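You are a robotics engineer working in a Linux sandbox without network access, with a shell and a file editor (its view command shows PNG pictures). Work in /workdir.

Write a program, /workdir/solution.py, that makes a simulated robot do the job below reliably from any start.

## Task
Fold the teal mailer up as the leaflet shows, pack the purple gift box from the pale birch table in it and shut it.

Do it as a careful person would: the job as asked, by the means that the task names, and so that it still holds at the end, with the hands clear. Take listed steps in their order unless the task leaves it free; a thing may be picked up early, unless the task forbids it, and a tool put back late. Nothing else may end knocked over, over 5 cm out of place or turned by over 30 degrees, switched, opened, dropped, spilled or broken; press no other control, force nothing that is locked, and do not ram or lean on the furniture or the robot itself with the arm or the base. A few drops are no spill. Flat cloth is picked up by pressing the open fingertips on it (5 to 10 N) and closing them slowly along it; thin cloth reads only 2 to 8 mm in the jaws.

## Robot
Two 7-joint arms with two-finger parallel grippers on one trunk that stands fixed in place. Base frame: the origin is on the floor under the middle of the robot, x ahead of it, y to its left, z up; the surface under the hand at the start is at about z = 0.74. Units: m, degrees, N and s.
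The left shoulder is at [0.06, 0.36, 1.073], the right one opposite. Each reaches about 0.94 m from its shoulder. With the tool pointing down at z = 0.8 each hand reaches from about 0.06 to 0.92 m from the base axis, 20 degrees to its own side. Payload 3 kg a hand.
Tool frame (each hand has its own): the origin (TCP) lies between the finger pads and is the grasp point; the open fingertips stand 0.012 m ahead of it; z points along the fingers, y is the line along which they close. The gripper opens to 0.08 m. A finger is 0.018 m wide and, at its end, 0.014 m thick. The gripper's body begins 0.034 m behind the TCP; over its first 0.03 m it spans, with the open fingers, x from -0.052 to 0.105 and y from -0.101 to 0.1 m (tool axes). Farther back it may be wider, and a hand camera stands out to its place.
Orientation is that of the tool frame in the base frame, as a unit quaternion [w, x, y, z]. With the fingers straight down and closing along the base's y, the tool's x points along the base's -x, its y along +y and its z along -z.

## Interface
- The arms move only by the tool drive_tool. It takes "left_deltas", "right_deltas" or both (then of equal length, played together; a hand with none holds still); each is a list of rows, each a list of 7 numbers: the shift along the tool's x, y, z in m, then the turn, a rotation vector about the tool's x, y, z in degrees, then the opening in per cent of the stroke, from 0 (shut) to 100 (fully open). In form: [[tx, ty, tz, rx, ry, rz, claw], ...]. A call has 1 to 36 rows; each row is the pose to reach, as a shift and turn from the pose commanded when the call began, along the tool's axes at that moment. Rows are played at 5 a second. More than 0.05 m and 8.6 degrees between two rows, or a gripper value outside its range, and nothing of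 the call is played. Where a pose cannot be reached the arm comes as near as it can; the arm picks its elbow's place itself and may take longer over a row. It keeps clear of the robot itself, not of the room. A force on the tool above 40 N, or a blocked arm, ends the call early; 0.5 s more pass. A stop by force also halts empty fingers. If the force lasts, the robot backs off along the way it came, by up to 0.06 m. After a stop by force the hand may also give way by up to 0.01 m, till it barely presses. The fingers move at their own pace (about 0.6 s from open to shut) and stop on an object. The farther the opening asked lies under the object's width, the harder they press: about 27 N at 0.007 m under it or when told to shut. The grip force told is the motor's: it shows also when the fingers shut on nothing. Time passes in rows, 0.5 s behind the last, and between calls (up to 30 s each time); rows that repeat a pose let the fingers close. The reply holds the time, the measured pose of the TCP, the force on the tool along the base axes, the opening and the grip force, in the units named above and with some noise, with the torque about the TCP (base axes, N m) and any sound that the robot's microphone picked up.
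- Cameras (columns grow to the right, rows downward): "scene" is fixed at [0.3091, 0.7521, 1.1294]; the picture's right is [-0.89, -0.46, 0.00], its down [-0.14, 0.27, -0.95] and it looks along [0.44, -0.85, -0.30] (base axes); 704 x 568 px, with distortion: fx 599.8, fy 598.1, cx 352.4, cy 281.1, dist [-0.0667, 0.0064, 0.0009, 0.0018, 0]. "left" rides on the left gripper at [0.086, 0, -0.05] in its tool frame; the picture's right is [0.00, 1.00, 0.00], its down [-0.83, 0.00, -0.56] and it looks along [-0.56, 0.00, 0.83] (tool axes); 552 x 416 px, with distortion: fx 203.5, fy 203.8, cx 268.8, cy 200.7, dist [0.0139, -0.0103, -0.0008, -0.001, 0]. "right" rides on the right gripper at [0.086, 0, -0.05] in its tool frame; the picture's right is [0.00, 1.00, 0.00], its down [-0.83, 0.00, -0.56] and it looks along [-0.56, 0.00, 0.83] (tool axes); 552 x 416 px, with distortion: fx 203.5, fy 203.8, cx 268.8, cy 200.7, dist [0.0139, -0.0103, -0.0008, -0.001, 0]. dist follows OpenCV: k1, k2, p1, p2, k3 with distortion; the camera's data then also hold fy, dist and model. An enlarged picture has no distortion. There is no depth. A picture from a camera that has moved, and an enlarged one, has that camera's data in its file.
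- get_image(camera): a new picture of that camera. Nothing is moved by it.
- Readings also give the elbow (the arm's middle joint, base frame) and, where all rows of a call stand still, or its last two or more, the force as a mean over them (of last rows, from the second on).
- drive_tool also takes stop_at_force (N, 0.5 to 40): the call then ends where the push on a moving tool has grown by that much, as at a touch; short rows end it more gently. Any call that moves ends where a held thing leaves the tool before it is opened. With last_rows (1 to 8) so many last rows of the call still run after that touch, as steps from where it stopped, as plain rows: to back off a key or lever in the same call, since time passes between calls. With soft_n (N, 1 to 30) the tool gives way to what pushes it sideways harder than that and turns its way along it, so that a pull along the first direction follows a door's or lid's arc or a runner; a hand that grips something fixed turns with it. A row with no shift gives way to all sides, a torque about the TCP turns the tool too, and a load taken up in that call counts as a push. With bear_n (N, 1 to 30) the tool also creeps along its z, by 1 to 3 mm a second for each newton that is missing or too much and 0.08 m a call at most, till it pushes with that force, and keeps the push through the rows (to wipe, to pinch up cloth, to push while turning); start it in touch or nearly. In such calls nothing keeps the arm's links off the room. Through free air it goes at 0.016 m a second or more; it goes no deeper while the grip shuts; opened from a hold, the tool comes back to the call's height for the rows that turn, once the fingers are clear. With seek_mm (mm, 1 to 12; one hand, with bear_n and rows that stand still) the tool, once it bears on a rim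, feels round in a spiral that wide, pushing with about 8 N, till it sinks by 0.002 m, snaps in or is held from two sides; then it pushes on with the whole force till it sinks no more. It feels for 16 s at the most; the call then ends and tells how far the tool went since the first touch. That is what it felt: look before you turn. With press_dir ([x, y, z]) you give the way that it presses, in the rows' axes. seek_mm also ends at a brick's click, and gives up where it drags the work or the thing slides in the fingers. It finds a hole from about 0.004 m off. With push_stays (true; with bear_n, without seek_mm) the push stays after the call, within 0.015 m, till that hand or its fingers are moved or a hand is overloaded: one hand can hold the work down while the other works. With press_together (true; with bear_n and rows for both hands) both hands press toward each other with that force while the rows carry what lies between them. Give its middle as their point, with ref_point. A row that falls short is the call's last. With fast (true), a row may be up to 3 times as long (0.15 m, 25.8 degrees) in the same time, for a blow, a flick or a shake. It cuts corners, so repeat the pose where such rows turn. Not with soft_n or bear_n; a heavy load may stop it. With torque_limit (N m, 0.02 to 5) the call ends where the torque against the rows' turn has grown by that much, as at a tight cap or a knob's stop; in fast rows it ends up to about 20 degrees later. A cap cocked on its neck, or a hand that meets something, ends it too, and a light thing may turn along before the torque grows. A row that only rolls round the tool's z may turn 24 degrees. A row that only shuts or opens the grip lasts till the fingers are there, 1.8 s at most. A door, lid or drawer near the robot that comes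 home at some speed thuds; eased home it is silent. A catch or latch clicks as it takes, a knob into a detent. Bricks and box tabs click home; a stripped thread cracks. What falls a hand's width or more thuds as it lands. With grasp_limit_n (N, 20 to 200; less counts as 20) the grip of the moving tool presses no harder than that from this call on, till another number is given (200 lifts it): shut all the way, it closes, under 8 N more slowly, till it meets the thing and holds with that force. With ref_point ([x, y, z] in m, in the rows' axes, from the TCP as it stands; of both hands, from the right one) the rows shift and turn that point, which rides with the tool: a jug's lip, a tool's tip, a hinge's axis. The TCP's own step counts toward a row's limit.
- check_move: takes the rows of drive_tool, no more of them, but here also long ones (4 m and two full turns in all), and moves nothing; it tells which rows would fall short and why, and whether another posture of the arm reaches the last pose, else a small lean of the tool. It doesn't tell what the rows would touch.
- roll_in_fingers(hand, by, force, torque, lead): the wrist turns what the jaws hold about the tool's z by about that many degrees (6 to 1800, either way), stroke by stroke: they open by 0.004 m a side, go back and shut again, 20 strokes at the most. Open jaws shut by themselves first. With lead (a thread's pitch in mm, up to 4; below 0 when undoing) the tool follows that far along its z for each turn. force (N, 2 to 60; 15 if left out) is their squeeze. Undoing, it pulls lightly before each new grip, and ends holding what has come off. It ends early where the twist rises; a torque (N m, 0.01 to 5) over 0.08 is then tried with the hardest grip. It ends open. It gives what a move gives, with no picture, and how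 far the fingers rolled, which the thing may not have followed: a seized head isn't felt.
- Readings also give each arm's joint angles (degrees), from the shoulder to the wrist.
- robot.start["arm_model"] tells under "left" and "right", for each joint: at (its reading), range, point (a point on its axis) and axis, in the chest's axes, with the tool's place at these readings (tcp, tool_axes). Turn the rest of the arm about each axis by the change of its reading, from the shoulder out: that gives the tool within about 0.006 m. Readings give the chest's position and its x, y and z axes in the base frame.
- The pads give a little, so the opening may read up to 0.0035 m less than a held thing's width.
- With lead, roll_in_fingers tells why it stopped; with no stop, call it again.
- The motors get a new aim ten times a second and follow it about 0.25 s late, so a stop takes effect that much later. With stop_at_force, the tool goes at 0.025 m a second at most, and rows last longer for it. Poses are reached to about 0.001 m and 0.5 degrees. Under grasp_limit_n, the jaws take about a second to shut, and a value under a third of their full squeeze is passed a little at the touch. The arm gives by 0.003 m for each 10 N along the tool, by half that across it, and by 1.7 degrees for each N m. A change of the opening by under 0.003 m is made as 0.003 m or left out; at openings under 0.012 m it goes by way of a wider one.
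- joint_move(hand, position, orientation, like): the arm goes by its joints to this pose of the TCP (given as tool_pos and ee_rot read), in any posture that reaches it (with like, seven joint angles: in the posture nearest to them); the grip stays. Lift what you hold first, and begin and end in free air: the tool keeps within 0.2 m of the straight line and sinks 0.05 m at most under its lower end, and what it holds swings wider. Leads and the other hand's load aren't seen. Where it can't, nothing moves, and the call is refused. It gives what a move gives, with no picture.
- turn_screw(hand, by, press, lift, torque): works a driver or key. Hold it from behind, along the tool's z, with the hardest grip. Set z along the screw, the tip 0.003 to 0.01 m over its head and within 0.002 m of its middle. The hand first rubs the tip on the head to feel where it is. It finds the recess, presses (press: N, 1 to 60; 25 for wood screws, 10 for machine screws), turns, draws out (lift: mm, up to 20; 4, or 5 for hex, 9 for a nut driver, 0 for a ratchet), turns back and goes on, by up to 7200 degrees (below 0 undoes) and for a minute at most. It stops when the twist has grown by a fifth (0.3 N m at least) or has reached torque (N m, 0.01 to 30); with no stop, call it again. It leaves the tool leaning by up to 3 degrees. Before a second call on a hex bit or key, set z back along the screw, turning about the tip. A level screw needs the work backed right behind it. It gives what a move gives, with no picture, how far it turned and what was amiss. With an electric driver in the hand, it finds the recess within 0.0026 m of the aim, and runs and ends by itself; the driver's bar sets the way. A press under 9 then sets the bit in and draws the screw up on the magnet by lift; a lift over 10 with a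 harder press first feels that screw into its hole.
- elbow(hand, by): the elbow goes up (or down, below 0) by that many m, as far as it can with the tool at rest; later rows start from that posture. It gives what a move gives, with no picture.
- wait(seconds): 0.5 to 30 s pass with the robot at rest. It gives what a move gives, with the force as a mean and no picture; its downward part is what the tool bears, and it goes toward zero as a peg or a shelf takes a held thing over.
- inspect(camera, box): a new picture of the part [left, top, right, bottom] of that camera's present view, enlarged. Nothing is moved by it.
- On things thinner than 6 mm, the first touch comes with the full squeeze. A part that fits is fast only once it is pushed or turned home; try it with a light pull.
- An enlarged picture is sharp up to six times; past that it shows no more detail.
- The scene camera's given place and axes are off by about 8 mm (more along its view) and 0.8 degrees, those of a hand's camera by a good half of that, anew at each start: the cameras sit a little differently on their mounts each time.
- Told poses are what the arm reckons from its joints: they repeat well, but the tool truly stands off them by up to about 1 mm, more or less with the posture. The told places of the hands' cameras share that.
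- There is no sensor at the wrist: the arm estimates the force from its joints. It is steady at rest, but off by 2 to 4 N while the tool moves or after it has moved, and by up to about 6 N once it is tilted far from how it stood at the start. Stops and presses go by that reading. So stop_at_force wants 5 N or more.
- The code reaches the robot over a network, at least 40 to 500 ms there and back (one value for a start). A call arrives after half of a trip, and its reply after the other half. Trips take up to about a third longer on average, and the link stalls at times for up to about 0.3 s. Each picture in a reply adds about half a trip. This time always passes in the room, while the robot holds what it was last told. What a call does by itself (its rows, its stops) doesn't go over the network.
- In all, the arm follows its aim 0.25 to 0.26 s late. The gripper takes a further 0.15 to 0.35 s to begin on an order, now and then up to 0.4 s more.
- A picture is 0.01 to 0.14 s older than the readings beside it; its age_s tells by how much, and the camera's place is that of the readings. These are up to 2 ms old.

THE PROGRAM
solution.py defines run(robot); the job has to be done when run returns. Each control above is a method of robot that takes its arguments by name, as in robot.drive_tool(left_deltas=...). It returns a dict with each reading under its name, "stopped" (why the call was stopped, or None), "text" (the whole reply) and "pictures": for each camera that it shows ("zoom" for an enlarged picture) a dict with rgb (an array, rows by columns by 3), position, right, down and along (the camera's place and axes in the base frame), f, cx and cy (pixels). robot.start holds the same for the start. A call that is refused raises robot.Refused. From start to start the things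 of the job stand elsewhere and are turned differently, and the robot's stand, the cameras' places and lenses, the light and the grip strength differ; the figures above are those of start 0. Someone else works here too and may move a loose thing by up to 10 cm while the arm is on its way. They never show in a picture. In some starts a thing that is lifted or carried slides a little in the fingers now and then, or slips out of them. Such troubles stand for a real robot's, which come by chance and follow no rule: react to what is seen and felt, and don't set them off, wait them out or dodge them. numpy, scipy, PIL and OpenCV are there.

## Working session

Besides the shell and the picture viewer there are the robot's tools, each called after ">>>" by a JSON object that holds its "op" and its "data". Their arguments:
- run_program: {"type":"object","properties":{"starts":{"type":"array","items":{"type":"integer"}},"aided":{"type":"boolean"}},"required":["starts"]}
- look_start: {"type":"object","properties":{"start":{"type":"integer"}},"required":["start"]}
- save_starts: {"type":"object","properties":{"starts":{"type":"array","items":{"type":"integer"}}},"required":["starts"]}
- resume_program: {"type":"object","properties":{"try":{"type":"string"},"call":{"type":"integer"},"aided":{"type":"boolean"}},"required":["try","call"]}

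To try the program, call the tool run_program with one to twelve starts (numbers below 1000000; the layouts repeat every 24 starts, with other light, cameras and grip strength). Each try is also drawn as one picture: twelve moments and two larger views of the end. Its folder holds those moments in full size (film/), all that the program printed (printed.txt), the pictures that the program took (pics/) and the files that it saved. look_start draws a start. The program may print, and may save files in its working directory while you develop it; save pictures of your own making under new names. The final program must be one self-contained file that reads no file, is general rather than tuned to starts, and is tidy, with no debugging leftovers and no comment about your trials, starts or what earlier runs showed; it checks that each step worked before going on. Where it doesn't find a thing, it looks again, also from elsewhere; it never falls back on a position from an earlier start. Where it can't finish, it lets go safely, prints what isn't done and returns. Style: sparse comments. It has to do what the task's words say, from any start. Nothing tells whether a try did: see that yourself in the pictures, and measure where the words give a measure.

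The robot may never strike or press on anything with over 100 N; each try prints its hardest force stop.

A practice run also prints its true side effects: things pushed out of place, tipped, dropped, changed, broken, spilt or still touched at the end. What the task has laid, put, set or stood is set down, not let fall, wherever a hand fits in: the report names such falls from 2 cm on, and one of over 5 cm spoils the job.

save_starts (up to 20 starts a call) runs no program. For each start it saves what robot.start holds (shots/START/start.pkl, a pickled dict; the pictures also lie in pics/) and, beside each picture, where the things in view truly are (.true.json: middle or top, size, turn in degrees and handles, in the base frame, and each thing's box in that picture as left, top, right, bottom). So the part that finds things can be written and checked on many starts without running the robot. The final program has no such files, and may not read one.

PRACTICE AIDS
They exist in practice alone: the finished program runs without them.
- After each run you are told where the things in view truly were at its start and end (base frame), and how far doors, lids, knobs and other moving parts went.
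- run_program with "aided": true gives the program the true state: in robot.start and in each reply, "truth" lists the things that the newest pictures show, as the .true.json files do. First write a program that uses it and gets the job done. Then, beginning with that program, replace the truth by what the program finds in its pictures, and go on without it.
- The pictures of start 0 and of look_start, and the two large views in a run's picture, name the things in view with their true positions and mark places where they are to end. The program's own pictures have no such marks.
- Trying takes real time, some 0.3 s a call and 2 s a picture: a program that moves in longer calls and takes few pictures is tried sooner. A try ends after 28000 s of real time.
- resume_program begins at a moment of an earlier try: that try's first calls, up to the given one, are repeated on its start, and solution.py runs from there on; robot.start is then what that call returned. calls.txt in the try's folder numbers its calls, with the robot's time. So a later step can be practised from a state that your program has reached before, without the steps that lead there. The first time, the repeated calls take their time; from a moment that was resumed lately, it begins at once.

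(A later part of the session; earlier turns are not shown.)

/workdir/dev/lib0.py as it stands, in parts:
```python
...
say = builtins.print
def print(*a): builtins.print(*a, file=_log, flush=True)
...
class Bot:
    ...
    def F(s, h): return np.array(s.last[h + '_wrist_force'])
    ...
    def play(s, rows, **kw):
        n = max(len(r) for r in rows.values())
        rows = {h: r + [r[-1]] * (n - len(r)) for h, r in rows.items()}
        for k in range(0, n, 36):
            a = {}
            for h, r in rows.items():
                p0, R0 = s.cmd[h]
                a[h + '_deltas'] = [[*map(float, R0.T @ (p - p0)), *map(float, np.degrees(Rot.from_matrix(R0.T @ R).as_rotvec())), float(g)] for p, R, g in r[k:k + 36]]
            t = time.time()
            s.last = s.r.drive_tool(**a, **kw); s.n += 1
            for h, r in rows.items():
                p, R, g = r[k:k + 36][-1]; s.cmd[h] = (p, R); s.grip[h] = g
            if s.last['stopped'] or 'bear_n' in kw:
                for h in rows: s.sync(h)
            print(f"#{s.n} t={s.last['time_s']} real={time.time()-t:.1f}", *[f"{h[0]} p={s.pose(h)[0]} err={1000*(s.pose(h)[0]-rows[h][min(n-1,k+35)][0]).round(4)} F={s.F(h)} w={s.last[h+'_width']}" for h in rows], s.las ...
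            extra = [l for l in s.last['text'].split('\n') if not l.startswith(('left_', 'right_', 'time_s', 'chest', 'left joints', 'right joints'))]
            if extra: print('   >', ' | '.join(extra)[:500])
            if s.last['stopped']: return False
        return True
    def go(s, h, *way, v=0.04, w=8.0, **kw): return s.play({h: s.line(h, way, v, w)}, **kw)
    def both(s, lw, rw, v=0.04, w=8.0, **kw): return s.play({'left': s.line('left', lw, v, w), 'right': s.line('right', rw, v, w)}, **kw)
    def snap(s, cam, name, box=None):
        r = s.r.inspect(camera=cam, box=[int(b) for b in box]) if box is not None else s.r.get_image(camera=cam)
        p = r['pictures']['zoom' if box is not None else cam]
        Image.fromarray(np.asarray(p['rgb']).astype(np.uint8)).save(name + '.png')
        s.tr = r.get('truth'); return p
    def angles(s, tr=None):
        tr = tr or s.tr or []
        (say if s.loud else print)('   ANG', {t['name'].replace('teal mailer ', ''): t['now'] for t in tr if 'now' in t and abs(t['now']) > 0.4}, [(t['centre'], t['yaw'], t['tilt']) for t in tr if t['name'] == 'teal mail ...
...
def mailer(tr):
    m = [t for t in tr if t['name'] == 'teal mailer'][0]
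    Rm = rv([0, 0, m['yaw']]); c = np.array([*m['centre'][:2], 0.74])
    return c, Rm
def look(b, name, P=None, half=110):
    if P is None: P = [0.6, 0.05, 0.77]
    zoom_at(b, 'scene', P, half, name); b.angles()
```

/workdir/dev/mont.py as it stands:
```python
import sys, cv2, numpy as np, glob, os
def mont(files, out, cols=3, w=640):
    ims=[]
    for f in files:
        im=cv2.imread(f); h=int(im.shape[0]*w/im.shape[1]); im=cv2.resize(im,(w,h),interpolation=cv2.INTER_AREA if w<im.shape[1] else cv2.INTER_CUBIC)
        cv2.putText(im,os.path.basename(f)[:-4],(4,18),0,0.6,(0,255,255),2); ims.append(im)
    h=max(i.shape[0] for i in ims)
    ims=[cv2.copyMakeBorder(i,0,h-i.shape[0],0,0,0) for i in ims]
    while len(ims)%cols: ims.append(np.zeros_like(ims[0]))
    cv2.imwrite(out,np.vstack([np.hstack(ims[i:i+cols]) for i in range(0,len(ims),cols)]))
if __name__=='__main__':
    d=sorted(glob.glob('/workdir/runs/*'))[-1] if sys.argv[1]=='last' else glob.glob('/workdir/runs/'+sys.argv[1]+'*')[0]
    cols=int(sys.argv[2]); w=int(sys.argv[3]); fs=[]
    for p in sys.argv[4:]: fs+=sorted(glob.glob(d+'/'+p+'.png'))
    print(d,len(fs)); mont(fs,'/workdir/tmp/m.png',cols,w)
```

View /workdir/tmp/m.png

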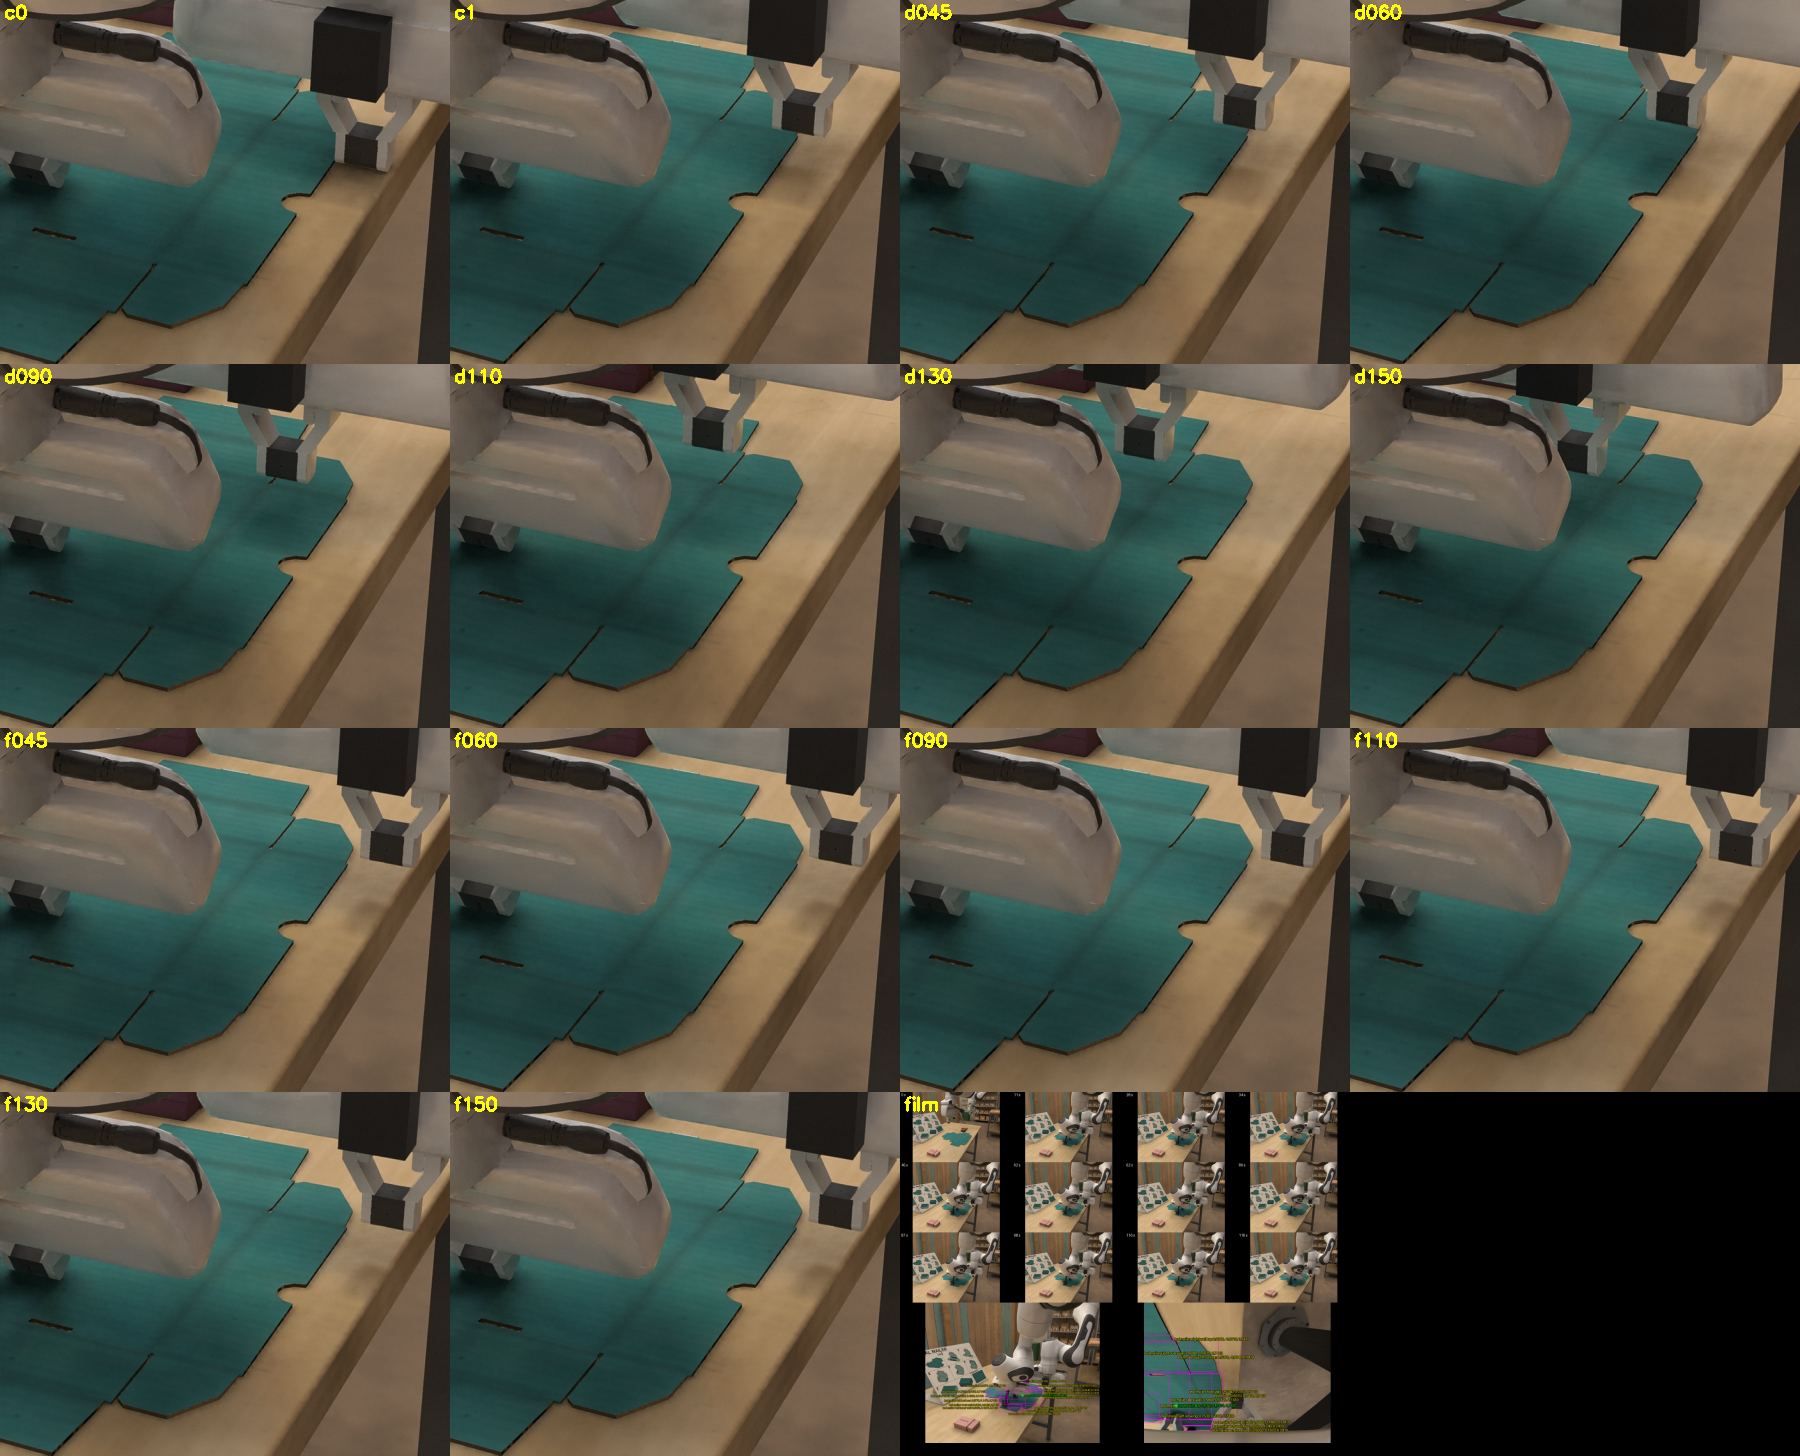

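```bash
cd /workdir; cat > dev/geo.py <<'EOF'
import numpy as np, cv2, pickle, itertools
from scipy.spatial.transform import Rotation as Rot
from scipy.spatial import ConvexHull
np.set_printoptions(precision=4, suppress=True, linewidth=200)
def rv(v): return Rot.from_rotvec(np.radians(v)).as_matrix()
def unit(v): v=np.asarray(v,float); return v/np.linalg.norm(v)
def frame(z,x):
    z=unit(z); x=np.asarray(x,float); x=unit(x-z*(x@z)); return np.column_stack([x,np.cross(z,x),z])
def q2R(q): return Rot.from_quat([q[1], q[2], q[3], q[0]]).as_matrix()
def box(x,y,z): return np.array(list(itertools.product(x,y,z)),float)
def cyl(a,b,r,n=12):
    a=np.array(a,float);b=np.array(b,float); d=unit(b-a); F=frame(d,[0.3,0.5,0.81]); t=np.arange(n)*2*np.pi/n
    ring=r*(np.outer(np.cos(t),F[:,0])+np.outer(np.sin(t),F[:,1])); return np.vstack([a+ring,b+ring])
CAMR=np.array([[0,1,0],[-0.83,0,-0.56],[-0.56,0,0.83]]).T
def hand(w):
    P={}
    for s,n in((1,'f+'),(-1,'f-')):
        o=w/2
        P[n+'tip']=box((-0.009,0.009),(s*o,s*(o+0.0135)),(0.012,-0.006))
        P[n]=np.vstack([box((-0.009,0.009),(s*(o+0.006),s*(o+0.0135)),(-0.005,)),box((-0.0105,0.0105),(s*(o+0.012),s*(o+0.026)),(-0.024,)),box((-0.0105,0.0105),(s*(o+0.004),s*(o+0.026)),(-0.036,))])
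    P['body']=np.vstack([box((-0.016,0.016),(-0.098,0.098),(-0.034,)),box((-0.02,0.02),(-0.102,0.102),(-0.045,)),box((-0.027,0.027),(-0.102,0.102),(-0.085,)),box((-0.031,0.031),(-0.09,0.09),(-0.105,))])
    P['blk']=box((-0.052,-0.025),(-0.018,0.018),(-0.055,-0.095))
    P['cam']=box((-0.0125,0.0125),(-0.0125,0.0125),(-0.024,0.0))@CAMR.T+[0.086,0,-0.05]
    P['stalk']=cyl([0.03,0,-0.1],[0.09,0,-0.062],0.006,6)
    P['l7']=cyl([0,0,-0.1],[0,0,-0.16],0.045)
    return P
AM=pickle.load(open('/workdir/shots/0/start.pkl','rb'))['arm_model']
CH=np.array([0,0,1.0731])
def fk(h,q):
    m=AM[h]; R=np.eye(3); t=np.zeros(3); pts=[];axs=[];Ts=[]
    for i in range(7):
        a=R@unit(m['axis'][i]); p=R@np.array(m['point'][i])+t
        pts.append(p+CH); axs.append(a)
        Q=Rot.from_rotvec(a*np.radians(q[i]-m['at'][i])).as_matrix()
        R=Q@R; t=Q@(t-p)+p
    Rt=Rot.from_matrix(np.array(m['tool_axes']).T).as_matrix()
    return R@np.array(m['tcp'])+t+CH, R@Rt, np.array(pts), np.array(axs)
def ik(h,p,R,q0=None,it=100):
    m=AM[h]; q=np.array(m['at'] if q0 is None else q0,float); rg=np.array(m['range']); mid=rg.mean(1); half=(rg[:,1]-rg[:,0])/2
    for k in range(it):
        pp,RR,pts,axs=fk(h,q)
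        e=np.r_[p-pp,0.3*Rot.from_matrix(R@RR.T).as_rotvec()]
        J=np.vstack([np.cross(axs,pp-pts).T,0.3*axs.T])
        n=np.linalg.norm(e)
        if n>0.1:e*=0.1/n
        Ji=J.T@np.linalg.inv(J@J.T+1e-4*np.eye(6))
        u=(q-mid)/half
        dq=Ji@e+(np.eye(7)-Ji@J)@(-0.15*u**5-0.02*np.radians(q-m['at'])*[0,0,1,0,0,0,0])*(k<it-10)
        q=np.clip(q+np.degrees(dq),rg[:,0],rg[:,1])
        if n<2e-4 and np.abs(dq).max()<2e-3:break
    return q,n,np.min(np.minimum(q-rg[:,0],rg[:,1]-q))
def links(h,q):
    p,R,pts,axs=fk(h,q); P={}
    w=pts[5]; f=p-R[:,2]*0.207; a6=axs[5]
    P['l6']=np.vstack([cyl(f+R[:,2]*0.05,f-R[:,2]*0.075,0.046),cyl(w-a6*0.05,w+a6*0.05,0.05)])
    d=unit(w-pts[3]); sg=1
    P['l5']=np.vstack([cyl(w,w+sg*a6*0.125,0.05),cyl(w-d*0.2,w-d*0.2+sg*a6*0.08,0.04)])
    P['l5b']=cyl(w-d*0.15,pts[3],0.06)
    u=R@unit([1,-1,0])
    return P
def proj(p,P):
    d=np.asarray(P)-p['position']; w=d@p['along']; x=(d@p['right'])/w; y=(d@p['down'])/w
    k1,k2,p1,p2,k3=p.get('dist',np.zeros(5)); r2=x*x+y*y; f=1+k1*r2+k2*r2*r2
    return np.stack([(x*f+2*p1*x*y+p2*(r2+2*x*x))*p['f']+p['cx'],(y*f+p1*(r2+2*y*y)+2*p2*x*y)*p.get('fy',p['f'])+p['cy']],-1)
EOF
python3 - <<'EOF'
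import sys; sys.path.insert(0,'dev')
from geo import *
sc=pickle.load(open('shots/0/start.pkl','rb'))['pictures']['scene']
P=np.array([0.4744,0.4298,0.9534]); out=[]
for n,R,w in(('a0',frame([0,0,-1],[-0.457,0.89,0]),0.08),('a3',frame([0,0,-1],[-0.89,-0.457,0]),0)):
    im=cv2.imread(f'runs/004_start0/{n}.png'); im=cv2.resize(im,None,fx=2,fy=2,interpolation=cv2.INTER_CUBIC)
    parts={k:v@R.T+P for k,v in hand(w).items()}
    q,e,mg=ik('left',P,R); print(q,e); parts.update(links('left',q))
    for k,v in parts.items():
        u=(proj(sc,v)*2+0.5).astype(np.int32); cv2.polylines(im,[cv2.convexHull(u)],True,(0,0,255),1)
    out.append(im[0:850,300:1200])
cv2.imwrite('tmp/m.png',np.hstack(out))
EOF
```

```text
[ -3.4403 -11.137   -6.2687 150.6028  -1.866   40.4847 -70.9892] 3.1105261884587144e-05
[ -5.4438 -11.099   -4.2261 150.6021  -1.2569  40.4747  18.5481] 2.6768515655496474e-05
```

View /workdir/tmp/m.png

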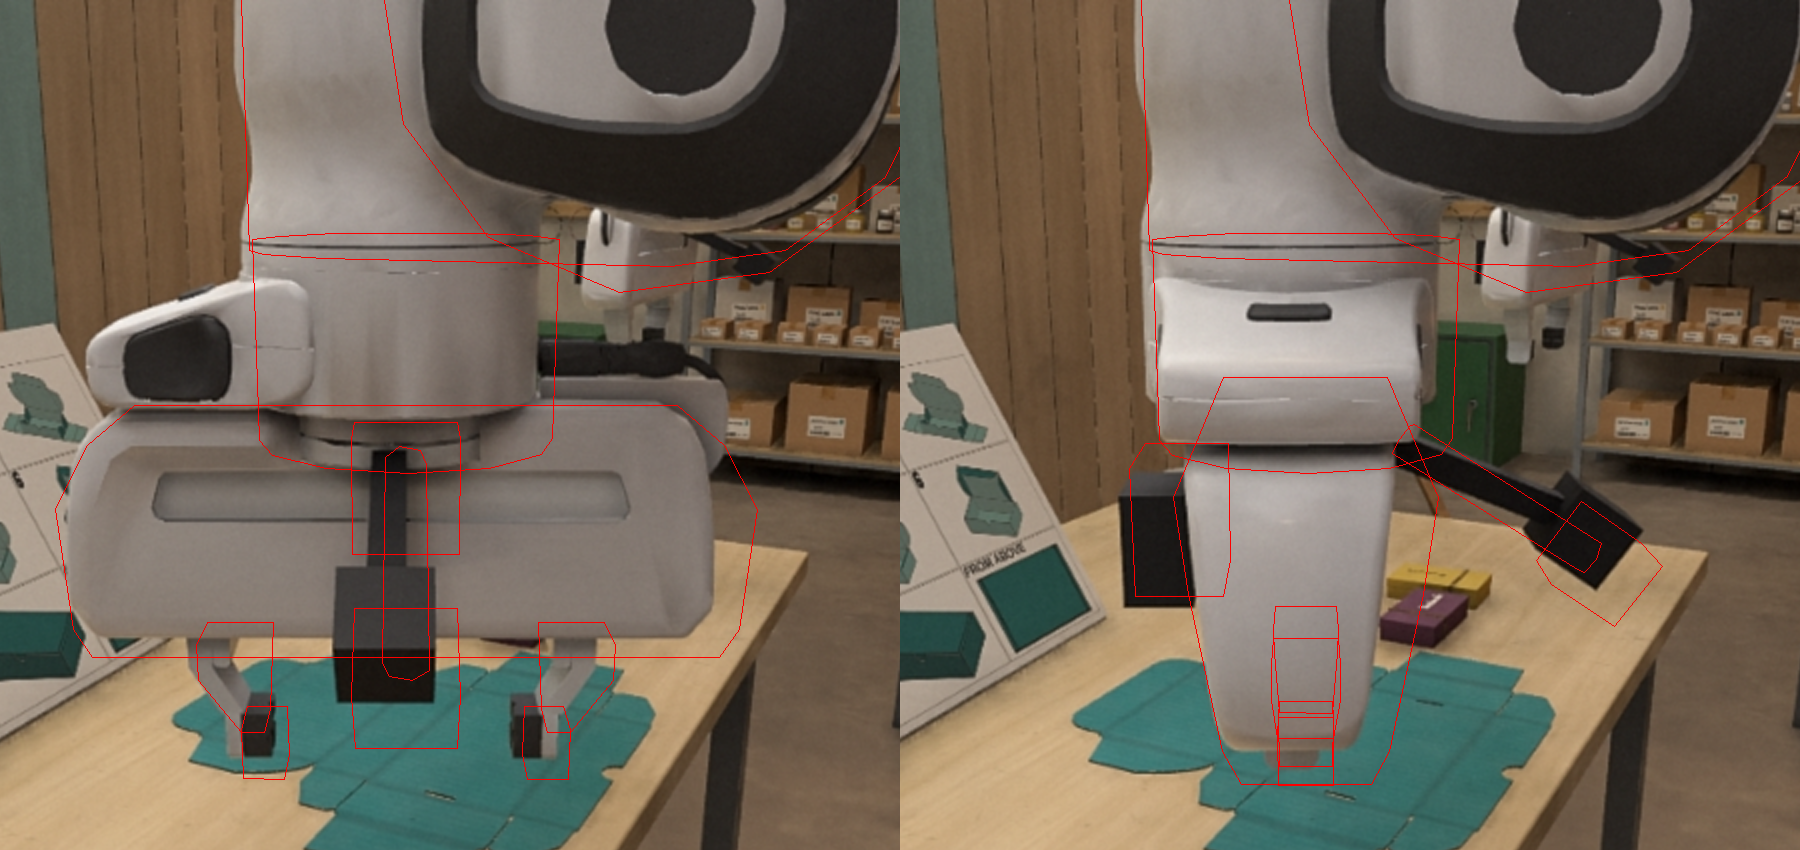

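```bash
cd /workdir; python3 - <<'EOF'
s=open('dev/geo.py').read()
s=s.replace("P['blk']=box((-0.052,-0.025),(-0.018,0.018),(-0.055,-0.095))","P['blk']=box((-0.052,-0.025),(-0.02,0.02),(-0.046,-0.09))")
s=s.replace("(-0.024,0.0))@CAMR.T","(-0.027,-0.002))@CAMR.T")
s=s.replace("    P['l7']=","    P['pilot']=box((-0.04,0.04),(-0.09,-0.03),(-0.105,-0.145))\n    P['cable']=box((-0.015,0.015),(0.03,0.102),(-0.1,-0.127))\n    P['l7']=")
s+='''
from scipy.optimize import nnls
def dist(A,B):
    ca,cb=A.mean(0),B.mean(0)
    g=np.linalg.norm(ca-cb)-np.linalg.norm(A-ca,axis=1).max()-np.linalg.norm(B-cb,axis=1).max()
    if g>0.04: return g
    W=30.0; na,nb=len(A),len(B)
    Mx=np.vstack([np.hstack([(A-ca).T,-(B-ca).T]),W*np.r_[np.ones(na),np.zeros(nb)],W*np.r_[np.zeros(na),np.ones(nb)]])
    x,r=nnls(Mx,np.array([0,0,0,W,W]),maxiter=2000); return np.linalg.norm(Mx[:3]@x)
def world(h,p,R,w=0.0,arm=True,q0=None):
    P={k:v@R.T+p for k,v in hand(w).items()}; info=None
    if arm:
        q,e,mg=ik(h,p,R,q0); P.update(links(h,q)); info=(q.round(0),round(e,4),round(mg))
    return P,info
def closest(A,B,n=3):
    return [(round(1000*d,1),a,b) for d,a,b in sorted((dist(A[a],B[b]),a,b) for a in A for b in B)[:n]]
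def low(A,n=3): return sorted((round(float(v[:,2].min()-0.74)*1000,1),k) for k,v in A.items() if not k.startswith('f'))[:n]
'''
open('dev/geo.py','w').write(s)
s=open('dev/lib0.py').read()
s=s.replace("'left joints', 'right joints'","'left joints', 'right joints', 'stops so far'")
open('dev/lib0.py','w').write(s)
EOF
python3 - <<'EOF'
import sys; sys.path.insert(0,'/workdir/dev')
from geo import *
c=np.array([0.649,0.255,0.74])
for lean,cam in((20,1),(35,-1),(45,-1)):
  for l2 in (0,15):
    Rl=frame([0,-np.tan(np.radians(lean)),-1],[0,cam,0]); Rr=frame([0,np.tan(np.radians(l2)),-1],[0,-1,0])
    L,i=world('left',c+[0,0.04,0.015],Rl); 
    for y,z in((-0.06,0.04),(-0.03,0.03)):
        Rt,j=world('right',c+[0.04,y,z],Rr); print(lean,cam,l2,y,closest(L,Rt,2),low(L,1),low(Rt,1),i[1:],j[1:])
EOF
```

```text
20 1 0 -0.06 [(np.float64(17.4), 'blk', 'blk'), (np.float64(40.8), 'l6', 'blk')] [(23.6, 'cam')] [(74.0, 'body')] (np.float64(0.0), 57) (np.float64(0.1904), 13)
20 1 0 -0.03 [(np.float64(0.0), 'blk', 'blk'), (np.float64(14.8), 'l7', 'blk')] [(23.6, 'cam')] [(64.0, 'body')] (np.float64(0.0), 57) (np.float64(0.172), 36)
20 1 15 -0.06 [(np.float64(34.3), 'blk', 'blk'), (np.float64(41.5), 'body', 'pilot')] [(23.6, 'cam')] [(57.9, 'cam')] (np.float64(0.0), 57) (np.float64(0.0065), 19)
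20 1 15 -0.03 [(np.float64(2.7), 'blk', 'blk'), (np.float64(29.3), 'blk', 'body')] [(23.6, 'cam')] [(47.9, 'cam')] (np.float64(0.0), 57) (np.float64(0.0612), 20)
35 -1 0 -0.06 [(np.float64(7.5), 'cam', 'blk'), (np.float64(11.5), 'cam', 'l7')] [(22.9, 'blk')] [(74.0, 'body')] (np.float64(0.0), 58) (np.float64(0.1904), 13)
35 -1 0 -0.03 [(np.float64(0.0), 'cam', 'body'), (np.float64(0.0), 'cam', 'l7')] [(22.9, 'blk')] [(64.0, 'body')] (np.float64(0.0), 58) (np.float64(0.172), 36)
35 -1 15 -0.06 [(np.float64(12.2), 'cam', 'blk'), (np.float64(30.8), 'stalk', 'blk')] [(22.9, 'blk')] [(57.9, 'cam')] (np.float64(0.0), 58) (np.float64(0.0065), 19)
35 -1 15 -0.03 [(np.float64(7.5), 'cam', 'blk'), (np.float64(7.6), 'cam', 'l7')] [(22.9, 'blk')] [(47.9, 'cam')] (np.float64(0.0), 58) (np.float64(0.0612), 20)
45 -1 0 -0.06 [(np.float64(13.0), 'cam', 'blk'), (np.float64(28.4), 'cam', 'l7')] [(10.8, 'blk')] [(74.0, 'body')] (np.float64(0.0), 55) (np.float64(0.1904), 13)
45 -1 0 -0.03 [(np.float64(0.9), 'cam', 'l7'), (np.float64(5.1), 'cam', 'body')] [(10.8, 'blk')] [(64.0, 'body')] (np.float64(0.0), 55) (np.float64(0.172), 36)
45 -1 15 -0.06 [(np.float64(29.0), 'cam', 'blk'), (np.float64(45.9), 'pilot', 'body')] [(10.8, 'blk')] [(57.9, 'cam')] (np.float64(0.0), 55) (np.float64(0.0065), 19)
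45 -1 15 -0.03 [(np.float64(7.7), 'cam', 'blk'), (np.float64(24.3), 'stalk', 'blk')] [(10.8, 'blk')] [(47.9, 'cam')] (np.float64(0.0), 55) (np.float64(0.0612), 20)
```

```bash
cd /workdir; cat > dev/e3.py <<'EOF'
def run(robot):
    b = Bot(robot)
    c, M = mailer(robot.start['truth'])
    W = lambda x, y, z: c + M @ np.array([x, y, z])
    Rl = M @ frame([0, 0, -1], [0, 1, 0]); Rr = M @ frame([0, 0, -1], [0, -1, 0])
    b.both([(W(-0.2, 0, 0.15), M @ frame([0, 0, -1], [1, 0, 0]), 100), (W(-0.115, 0.04, 0.05), Rl, 100)], [(W(0.16, -0.12, 0.15), Rr, 0), (W(0.06, -0.11, 0.05), Rr, 0)])
    b.both([(W(-0.115, 0.04, 0.018),)], [(W(0.06, -0.11, 0.018),)])
    b.both([(W(-0.115, 0.04, 0.009),)], [(W(0.06, -0.11, 0.0118),)], v=0.004)
    b.go('right', (W(0.06, -0.1025, 0.0118),), v=0.004)
    L = 0.044
    def at(a, r=L, dz=0.0):
        a = np.radians(a)
        return W(0.06, -0.051 - r * np.cos(a) - 0.009, 0.0118 + r * np.sin(a) + dz)
    b.go('right', (at(10,0.0425),), (at(20,0.0425),), (at(30,0.042,-0.002),), v=0.003)
    look(b, 'c1', W(0,-0.05,0.01), 80)
    for A in (45, 60, 90, 110, 130, 150):
        a = np.radians(A)
        z = 0.02 if A <= 90 else 0.036 * np.sin(a)
        y = -0.051 - (L * np.cos(a) if A <= 90 else z / np.tan(a)) - 0.009 - 0.001
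        if A > 45: b.go('right', (W(0.06, -0.11, 0.012 + 0.004),),(W(0.06, -0.10, 0.012 + 0.004),))
        b.go('right', (W(0.06, min(y,-0.066), 0.012 + 0.02),), (W(0.06, y, 0.012 + z),), v=0.008)
        print('HELD', A); look(b, f'd{A:03}', W(0,-0.05,0.01), 80)
        b.go('right', (W(0.06, min(y,-0.066), 0.012 + 0.03),),(W(0.06, -0.12, 0.012 + 0.02),), v=0.01)
        print('FREE'); look(b, f'f{A:03}', W(0,-0.05,0.01), 80)
        robot.wait(seconds=10); b.snap('scene','x'); b.angles()
EOF
cat dev/lib0.py dev/e3.py > solution.py
```

```text
(no output)
```

>>> {"op": "run_program", "data": {"starts": [0], "aided": true}}

```text
start 0: the program ran to its end; ended at 108 s after 47 calls; force stops 3, the hardest at 40 N; side effects: none; picture: runs/007_start0/film.png
truly, at the start (base frame, m): teal mailer middle [0.604, 0.042, 0.741], turned -89.0 degrees; gift box middle [0.67, -0.192, 0.75], turned -89.0 degrees; teal mailer inside top [0.608, 0.042, 0.742], turned -89.0 degrees; gift box middle [0.69, -0.28, 0.75], turned 3.0 degrees; teal mailer left inner wall middle [0.602, 0.198, 0.741], turned to 0.0 degrees (shut 90.0, open 0.0); teal mailer left wall top middle [0.602, 0.174, 0.741], turned to 0.0 degrees (shut 90.0, open 0.0); teal mailer right inner wall middle [0.605, -0.114, 0.741], turned to 0.0 degrees (shut 90.0, open 0.0); teal mailer left outer wall middle [0.603, 0.15, 0.741], turned to -0.0 degrees (shut 90.0, open 0.0); teal mailer right wall top middle [0.605, -0.091, 0.741], turned to 0.0 degrees (shut 90.0, open 0.0); teal mailer left back ear middle [0.674, 0.147, 0.741], turned to 0.0 degrees (shut 90.0, open 0.0); teal mailer left front ear middle [0.531, 0.146, 0.741], turned to -0.0 degrees (shut 90.0, open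 0.0); teal mailer right outer wall middle [0.605, -0.066, 0.741], turned to -0.0 degrees (shut 90.0, open 0.0); gift box middle [0.69, 0.4, 0.75], turned 5.0 degrees; teal mailer right front ear middle [0.533, -0.064, 0.741], turned to -0.0 degrees (shut 90.0, open 0.0); teal mailer right back ear middle [0.676, -0.063, 0.741], turned to 0.0 degrees (shut 90.0, open 0.0); teal mailer left lid wing middle [0.75, 0.136, 0.741], turned to 0.0 degrees (shut 90.0, open 0.0)
truly, at the end (base frame, m): teal mailer middle [0.606, 0.043, 0.741], turned -89.0 degrees; gift box middle [0.67, -0.192, 0.75], turned -89.0 degrees; teal mailer inside top [0.61, 0.043, 0.742], turned -89.0 degrees; teal mailer left inner wall middle [0.604, 0.199, 0.741], turned to 0.0 degrees (shut 90.0, open 0.0); teal mailer left wall top middle [0.604, 0.175, 0.741], turned to 0.0 degrees (shut 90.0, open 0.0); teal mailer right front ear middle [0.536, -0.063, 0.741], turned to 0.2 degrees (shut 90.0, open 0.0); teal mailer left outer wall middle [0.605, 0.151, 0.741], turned to 0.0 degrees (shut 90.0, open 0.0); teal mailer front wall middle [0.534, 0.042, 0.741], turned to -0.0 degrees (shut 90.0, open 0.0); teal mailer left back ear middle [0.676, 0.149, 0.741], turned to 0.0 degrees (shut 90.0, open 0.0); teal mailer right outer wall middle [0.608, -0.065, 0.741], turned to 0.0 degrees (shut 90.0, open 0.0); teal mailer right wall top middle [0.608, -0.09, 0.741], turned to -0.0 degrees (shut 90.0, open 0.0); teal mailer left front ear middle [0.533, 0.147, 0.741], turned to 0.0 degrees (shut 90.0, open 0.0); teal mailer right inner wall middle [0.608, -0.113, 0.741], turned to -0.0 degrees (shut 90.0, open 0.0); teal mailer left lid wing middle [0.752, 0.138, 0.741], turned to 0.0 degrees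 (shut 90.0, open 0.0); teal mailer right back ear middle [0.679, -0.062, 0.741], turned to 0.0 degrees (shut 90.0, open 0.0); teal mailer back wall middle [0.679, 0.044, 0.741], turned to 0.0 degrees (shut 90.0, open 0.0)
truly, parts that move: teal mailer left inner wall turns from 90 (shut) to 0 (open) degrees: 0 at the start, 0 to 0 on the way, 0 at the end; teal mailer left wall top turns from 90 (shut) to 0 (open) degrees: 0 at the start, 0 to 0 on the way, 0 at the end; teal mailer right inner wall turns from 90 (shut) to 0 (open) degrees: 0 at the start, 0 to 0 on the way, -0 at the end; teal mailer left outer wall turns from 90 (shut) to 0 (open) degrees: -0 at the start, -0 to -0 on the way, 0 at the end; teal mailer right wall top turns from 90 (shut) to 0 (open) degrees: 0 at the start, 0 to 0 on the way, -0 at the end; teal mailer left back ear turns from 90 (shut) to 0 (open) degrees: 0 at the start, 0 to 0 on the way, 0 at the end; teal mailer left front ear turns from 90 (shut) to 0 (open) degrees: -0 at the start, -0 to -0 on the way, 0 at the end; teal mailer right outer wall turns from 90 (shut) to 0 (open) degrees: -0 at the start, -0 to -0 on the way, 0 at the end
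```

```bash
cd /workdir; d=$(ls -d runs/* | tail -1); head -7 $d/log.txt | cut -c1-200; grep -A1 -E "HELD|FREE|ANG" $d/log.txt | grep -v '^#\|^--'| cut -c1-120; python3 dev/mont.py last 4 350 'c?' 'd[01][369]0' 'f[01][369]0' 
```

```text
#1 t=4.8 real=2.5 l p=[0.6249 0.1923 0.8324] err=[-17.1  34.6  42.4] F=[-0.7  0.3 -0.5] w=0.0799 r p=[ 0.495  -0.0199  0.7899] err=[-0.1  0.  -0.1] F=[ 0.5  1.2 -0.2] w=0.0 
   > left hand out of reach, approached as far as the arm can: row 20 (row 20: joint 7 at its end (1 is at the shoulder); short by 0.012 m and 8.0 degrees)
#2 t=5.7 real=0.5 l p=[0.6242 0.1934 0.8004] err=[-17.8  35.7  42.4] F=[-0.1 -0.1 -0.5] w=0.0799 r p=[ 0.4955 -0.0196  0.758 ] err=[0.4 0.3 0. ] F=[ 0.3 -0.2  0.5] w=0.0 
#3 t=6.9 real=1.0 l p=[0.6242 0.1931 0.791 ] err=[-17.8  35.4  42. ] F=[ 0.7  0.6 -0.9] w=0.0799 r p=[ 0.4953 -0.0197  0.7521] err=[0.2 0.2 0.3] F=[ 0.7 -0.4  2.5] w=0.0 
#4 t=8.0 real=0.8 r p=[ 0.5002 -0.0191  0.7521] err=[-2.4  0.7  0.3] F=[-0.7 -0.3  0.7] w=0.0089 stopped in row 2 (right hand): the force on the tool passed its limit at 40 N (the readings are from af
   > stopped in row 2 (right hand): the force on the tool passed its limit at 40 N (the readings are from after the stop); the commanded pose is now the measured one
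#5 t=10.6 real=1.7 r p=[ 0.505  -0.0199  0.7638] err=[-3.7 -0.2 -7. ] F=[-0.4  0.3 -0.2] w=0.0 
   ANG {} [([0.605, 0.042, 0.741], -89.0, 0)] seen 16
HELD 45
   ANG {} [([0.605, 0.042, 0.741], -89.0, 0)] seen 16
FREE
   ANG {} [([0.605, 0.042, 0.741], -89.0, 0)] seen 16
   ANG {} [([0.605, 0.042, 0.741], -89.0, 0)] seen 16
HELD 60
   ANG {} [([0.605, 0.042, 0.741], -89.0, 0)] seen 16
FREE
   ANG {} [([0.605, 0.042, 0.741], -89.0, 0)] seen 16
   ANG {} [([0.605, 0.042, 0.741], -89.0, 0)] seen 16
HELD 90
   ANG {} [([0.606, 0.043, 0.741], -89.0, 0)] seen 16
FREE
   ANG {} [([0.606, 0.043, 0.741], -89.0, 0)] seen 16
   ANG {} [([0.606, 0.043, 0.741], -89.0, 0)] seen 16
HELD 110
   ANG {} [([0.606, 0.043, 0.741], -89.0, 0)] seen 16
FREE
   ANG {} [([0.606, 0.043, 0.741], -89.0, 0)] seen 16
   ANG {} [([0.606, 0.043, 0.741], -89.0, 0)] seen 16
HELD 130
   ANG {} [([0.606, 0.043, 0.741], -89.0, 0)] seen 16
FREE
   ANG {} [([0.606, 0.043, 0.741], -89.0, 0)] seen 16
   ANG {} [([0.606, 0.043, 0.741], -89.0, 0)] seen 16
HELD 150
   ANG {} [([0.606, 0.043, 0.741], -89.0, 0)] seen 16
FREE
   ANG {} [([0.606, 0.043, 0.741], -89.0, 0)] seen 16
   ANG {} [([0.606, 0.043, 0.741], -89.0, 0)] seen 16
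/workdir/runs/007_start0 7
```

View /workdir/tmp/m.png

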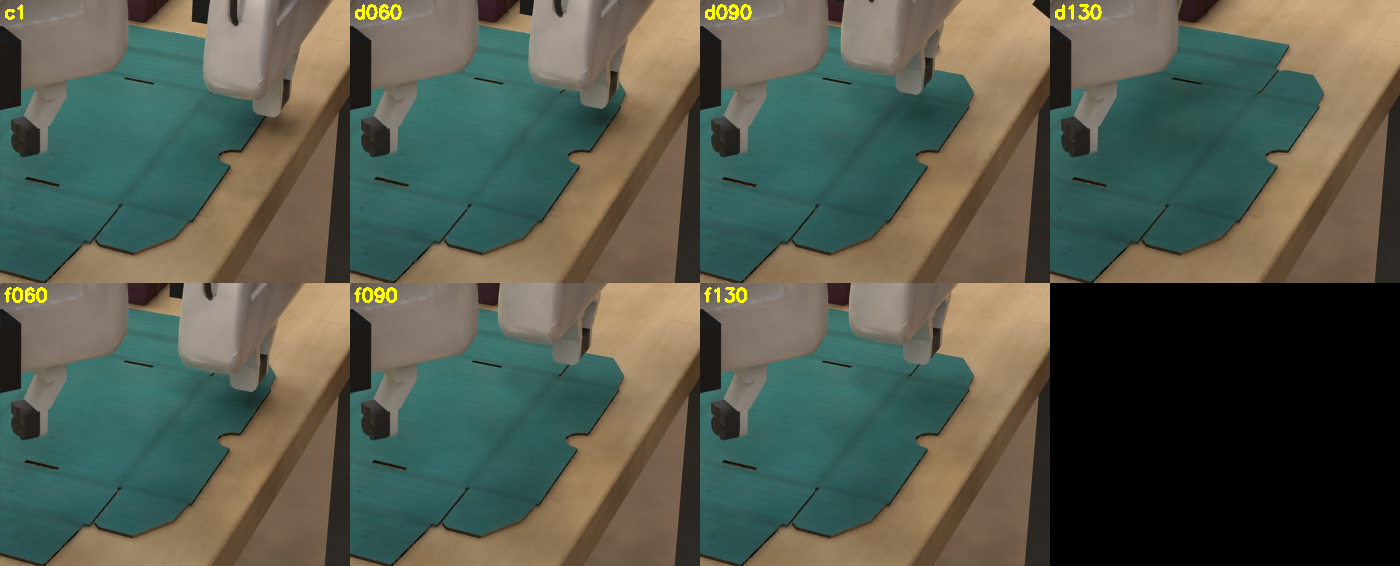

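```bash
cd /workdir; d=$(ls -d runs/* | tail -1); grep '^#' $d/log.txt | cut -c1-190 | tail -n +5; head -8 $d/calls.txt | cut -c1-300
```

```text
#5 t=10.6 real=1.7 r p=[ 0.505  -0.0199  0.7638] err=[-3.7 -0.2 -7. ] F=[-0.4  0.3 -0.2] w=0.0 
#6 t=12.0 real=0.8 r p=[ 0.5089 -0.0196  0.765 ] err=[-4. -0. -7.] F=[-0.8 -0.2 -1.4] w=0.0 
#7 t=13.2 real=0.6 r p=[ 0.5091 -0.0196  0.7665] err=[24.   0.5 -5.5] F=[-0.4 -0.3 -1.4] w=0.0 
#8 t=25.6 real=1.3 r p=[ 0.5165 -0.0198  0.7542] err=[11.4 -0.1 -1.8] F=[ 0.1 -0.6  1.3] w=0.0 stopped in row 2 (right hand): the force on the tool passed its limit at 40 N (the readings are
#9 t=26.8 real=1.1 r p=[ 0.5198 -0.0195  0.7667] err=[-2.3 -0.1 -5.3] F=[-0.2 -0.6 -1.6] w=0.0 
#10 t=27.9 real=0.6 r p=[ 0.5199 -0.0195  0.7666] err=[34.8  0.6 -5.4] F=[-0.3 -0.3 -1.6] w=0.0 
#11 t=40.6 real=1.5 r p=[ 0.5332 -0.0192  0.7541] err=[28.1  0.5 -1.9] F=[-0.2  0.   1.5] w=0.0 stopped in row 2 (right hand): the force on the tool passed its limit at 40 N (the readings ar
#12 t=42.0 real=1.1 r p=[ 0.544  -0.0193  0.7717] err=[-0.1 -0.2 -0.3] F=[-0.8  0.1 -0.6] w=0.0 
#13 t=43.7 real=0.9 r p=[ 0.5397 -0.0196  0.7815] err=[54.6  0.5  9.5] F=[ 0.4 -0.4 -1.2] w=0.0 
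#14 t=56.4 real=0.8 r p=[ 0.5591 -0.0191  0.7653] err=[54.   0.6  9.3] F=[-0.8  0.1  1.4] w=0.0 
#15 t=58.6 real=1.2 r p=[ 0.6106 -0.0184  0.7956] err=[54.2  0.4  9.8] F=[-0.8  0.5 -1. ] w=0.0 
#16 t=61.2 real=1.3 r p=[ 0.5389 -0.0192  0.7816] err=[53.8  0.9  9.6] F=[ 1.  -1.1  0.1] w=0.0 
#17 t=73.6 real=0.7 r p=[ 0.5591 -0.0189  0.7655] err=[54.   0.8  9.5] F=[-0.9 -0.6  0.4] w=0.0 
#18 t=76.0 real=1.3 r p=[ 0.6211 -0.0179  0.7893] err=[53.9  0.8  9.7] F=[-2.   0.2  0.3] w=0.0 
#19 t=78.8 real=1.5 r p=[ 0.5392 -0.0194  0.7819] err=[54.1  0.7  9.9] F=[0.9 0.9 1.3] w=0.0 
#20 t=91.3 real=0.7 r p=[ 0.5592 -0.0191  0.7654] err=[54.1  0.6  9.4] F=[-1.1 -0.3  0.2] w=0.0 
#21 t=93.9 real=1.3 r p=[ 0.6292 -0.0182  0.7796] err=[54.   0.3  9.6] F=[-0.7  1.   0.4] w=0.0 
#22 t=96.9 real=1.5 r p=[ 0.5389 -0.0193  0.7818] err=[53.8  0.8  9.8] F=[ 0.7 -0.9 -0.3] w=0.0 
1 4.8 s drive_tool
2 5.7 s drive_tool
3 6.9 s drive_tool
4 8.0 s drive_tool
5 10.6 s drive_tool
6 10.7 s inspect
7 12.0 s drive_tool
8 12.1 s inspect
```

```bash
cd /workdir; d=$(ls -d runs/* | tail -1); grep -v 'ANG\|HELD\|FREE' $d/log.txt | cut -c1-420 | sed -n 7,22p; sed -n 1,12p dev/lib0.py >/dev/null; grep -n "def line" -A14 dev/lib0.py | head -3
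```

```text
#5 t=10.6 real=1.7 r p=[ 0.505  -0.0199  0.7638] err=[-3.7 -0.2 -7. ] F=[-0.4  0.3 -0.2] w=0.0 
   > right hand out of reach, approached as far as the arm can: row 7 (row 7: the arm would meet the other arm; short by 0.005 m and 0.0 degrees)
#6 t=12.0 real=0.8 r p=[ 0.5089 -0.0196  0.765 ] err=[-4. -0. -7.] F=[-0.8 -0.2 -1.4] w=0.0 
#7 t=13.2 real=0.6 r p=[ 0.5091 -0.0196  0.7665] err=[24.   0.5 -5.5] F=[-0.4 -0.3 -1.4] w=0.0 
   > right hand out of reach, approached as far as the arm can: row 1 (row 1: the arm would meet the other arm; short by 0.009 m and 0.0 degrees)
#8 t=25.6 real=1.3 r p=[ 0.5165 -0.0198  0.7542] err=[11.4 -0.1 -1.8] F=[ 0.1 -0.6  1.3] w=0.0 stopped in row 2 (right hand): the force on the tool passed its limit at 40 N (the readings are from after the stop); the commanded pose is now the measured one
   > stopped in row 2 (right hand): the force on the tool passed its limit at 40 N (the readings are from after the stop); the commanded pose is now the measured one
#9 t=26.8 real=1.1 r p=[ 0.5198 -0.0195  0.7667] err=[-2.3 -0.1 -5.3] F=[-0.2 -0.6 -1.6] w=0.0 
   > right hand out of reach, approached as far as the arm can: row 3 (row 3: the arm would meet the other arm; short by 0.005 m and 0.0 degrees)
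#10 t=27.9 real=0.6 r p=[ 0.5199 -0.0195  0.7666] err=[34.8  0.6 -5.4] F=[-0.3 -0.3 -1.6] w=0.0 
   > right hand out of reach, approached as far as the arm can: row 1 (row 1: the arm would meet the other arm; short by 0.01 m and 0.0 degrees)
#11 t=40.6 real=1.5 r p=[ 0.5332 -0.0192  0.7541] err=[28.1  0.5 -1.9] F=[-0.2  0.   1.5] w=0.0 stopped in row 2 (right hand): the force on the tool passed its limit at 40 N (the readings are from after the stop); the commanded pose is now the measured one
   > stopped in row 2 (right hand): the force on the tool passed its limit at 40 N (the readings are from after the stop); the commanded pose is now the measured one
#12 t=42.0 real=1.1 r p=[ 0.544  -0.0193  0.7717] err=[-0.1 -0.2 -0.3] F=[-0.8  0.1 -0.6] w=0.0 
#13 t=43.7 real=0.9 r p=[ 0.5397 -0.0196  0.7815] err=[54.6  0.5  9.5] F=[ 0.4 -0.4 -1.2] w=0.0 
   > right hand out of reach, approached as far as the arm can: row 3 (row 3: the arm would meet the other arm; short by 0.009 m and 0.0 degrees)
24:    def line(s, h, way, v=0.04, w=8.0):
25-        p0, R0 = s.cmd[h]; g0 = s.grip[h]; rows = []
26-        for item in way:
```

```bash
cd /workdir; python3 - <<'EOF'
s=open('dev/lib0.py').read()
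s=s.replace("if s.last['stopped'] or 'bear_n' in kw:","short = 'out of reach' in s.last['text']\n            if s.last['stopped'] or 'bear_n' in kw or short:")
s=s.replace("            if s.last['stopped']: return False","            if short or (s.last['stopped'] and 'stop_at_force' not in kw): raise SystemError(' | '.join(extra)[:300])\n            if s.last['stopped']: return False")
s=s.replace("""F={s.F(h)} w={s.last[h+'_width']}\"""","""ang={np.degrees(Rot.from_matrix(s.pose(h)[1]@rows[h][min(n-1,k+35)][1].T).as_rotvec()).round(1)} F={s.F(h)} M={s.last[h+'_moment']} w={s.last[h+'_width']} g={s.last[h+'_finger_force']}\"""")
s=s.replace("""real={time.time()-t:.1f}\"""","\"").replace(""" for h in rows], s.last['stopped'] or '')"""," for h in rows])")
s+='''
def run(robot):
    try: main(robot)
    except SystemError as e: say('ABORT', e)
'''
open('dev/lib0.py','w').write(s)
EOF
cat > dev/e4.py <<'EOF'
def main(robot):
    b = Bot(robot); h = 'left'
    c, M = mailer(robot.start['truth'])
    o = c + M @ [-0.04, -0.051, 0]; u = M @ [0, -1, 0]; Z = np.array([0, 0, 1.0]); ax = np.cross(u, Z)
    R0 = frame(-Z, M @ [-1, 0, 0]); T = 0.0015
    def pose(roll, w, d, z):
        """inner finger's back corner at u=-d, height z"""
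        Q = rv(ax * roll)
        if roll < 0: z += 0.0135 * np.sin(np.radians(-roll))
        return o - u * d + Z * z + Q @ (u * (0.0135 + w / 2) + Z * 0.012), Q @ R0, w / 0.0008
    D = 0.0175
    b.go(h, (o + [0, 0.1, 0.15], R0), pose(-1.5, 0.056, D, 0.02))
    b.go(h, pose(-1.5, 0.056, D, 0.005))
    b.go(h, pose(-1.5, 0.056, D, -0.001), v=0.002)
    look(b, 'c0', o, 70)
    for w in (0.052, 0.0485, 0.045):
        b.go(h, pose(-1.5, w, D, -0.001), pose(-1.5, w, D, -0.001))
    look(b, 'c1', o, 70)
    for roll, w in ((2, 0.045), (6, 0.045), (12, 0.045), (20, 0.042), (25, 0.035), (20, 0.02), (10, 0.01)):
        b.go(h, pose(roll, w, D, -0.001), w=3)
        look(b, f'd{b.n:02}', o, 70)
    b.go(h, pose(0, 0.056, D, 0.003), w=3)
    look(b, f'd{b.n:02}', o, 70)
EOF
cat dev/lib0.py dev/e4.py > solution.py
```

```text
(no output)
```

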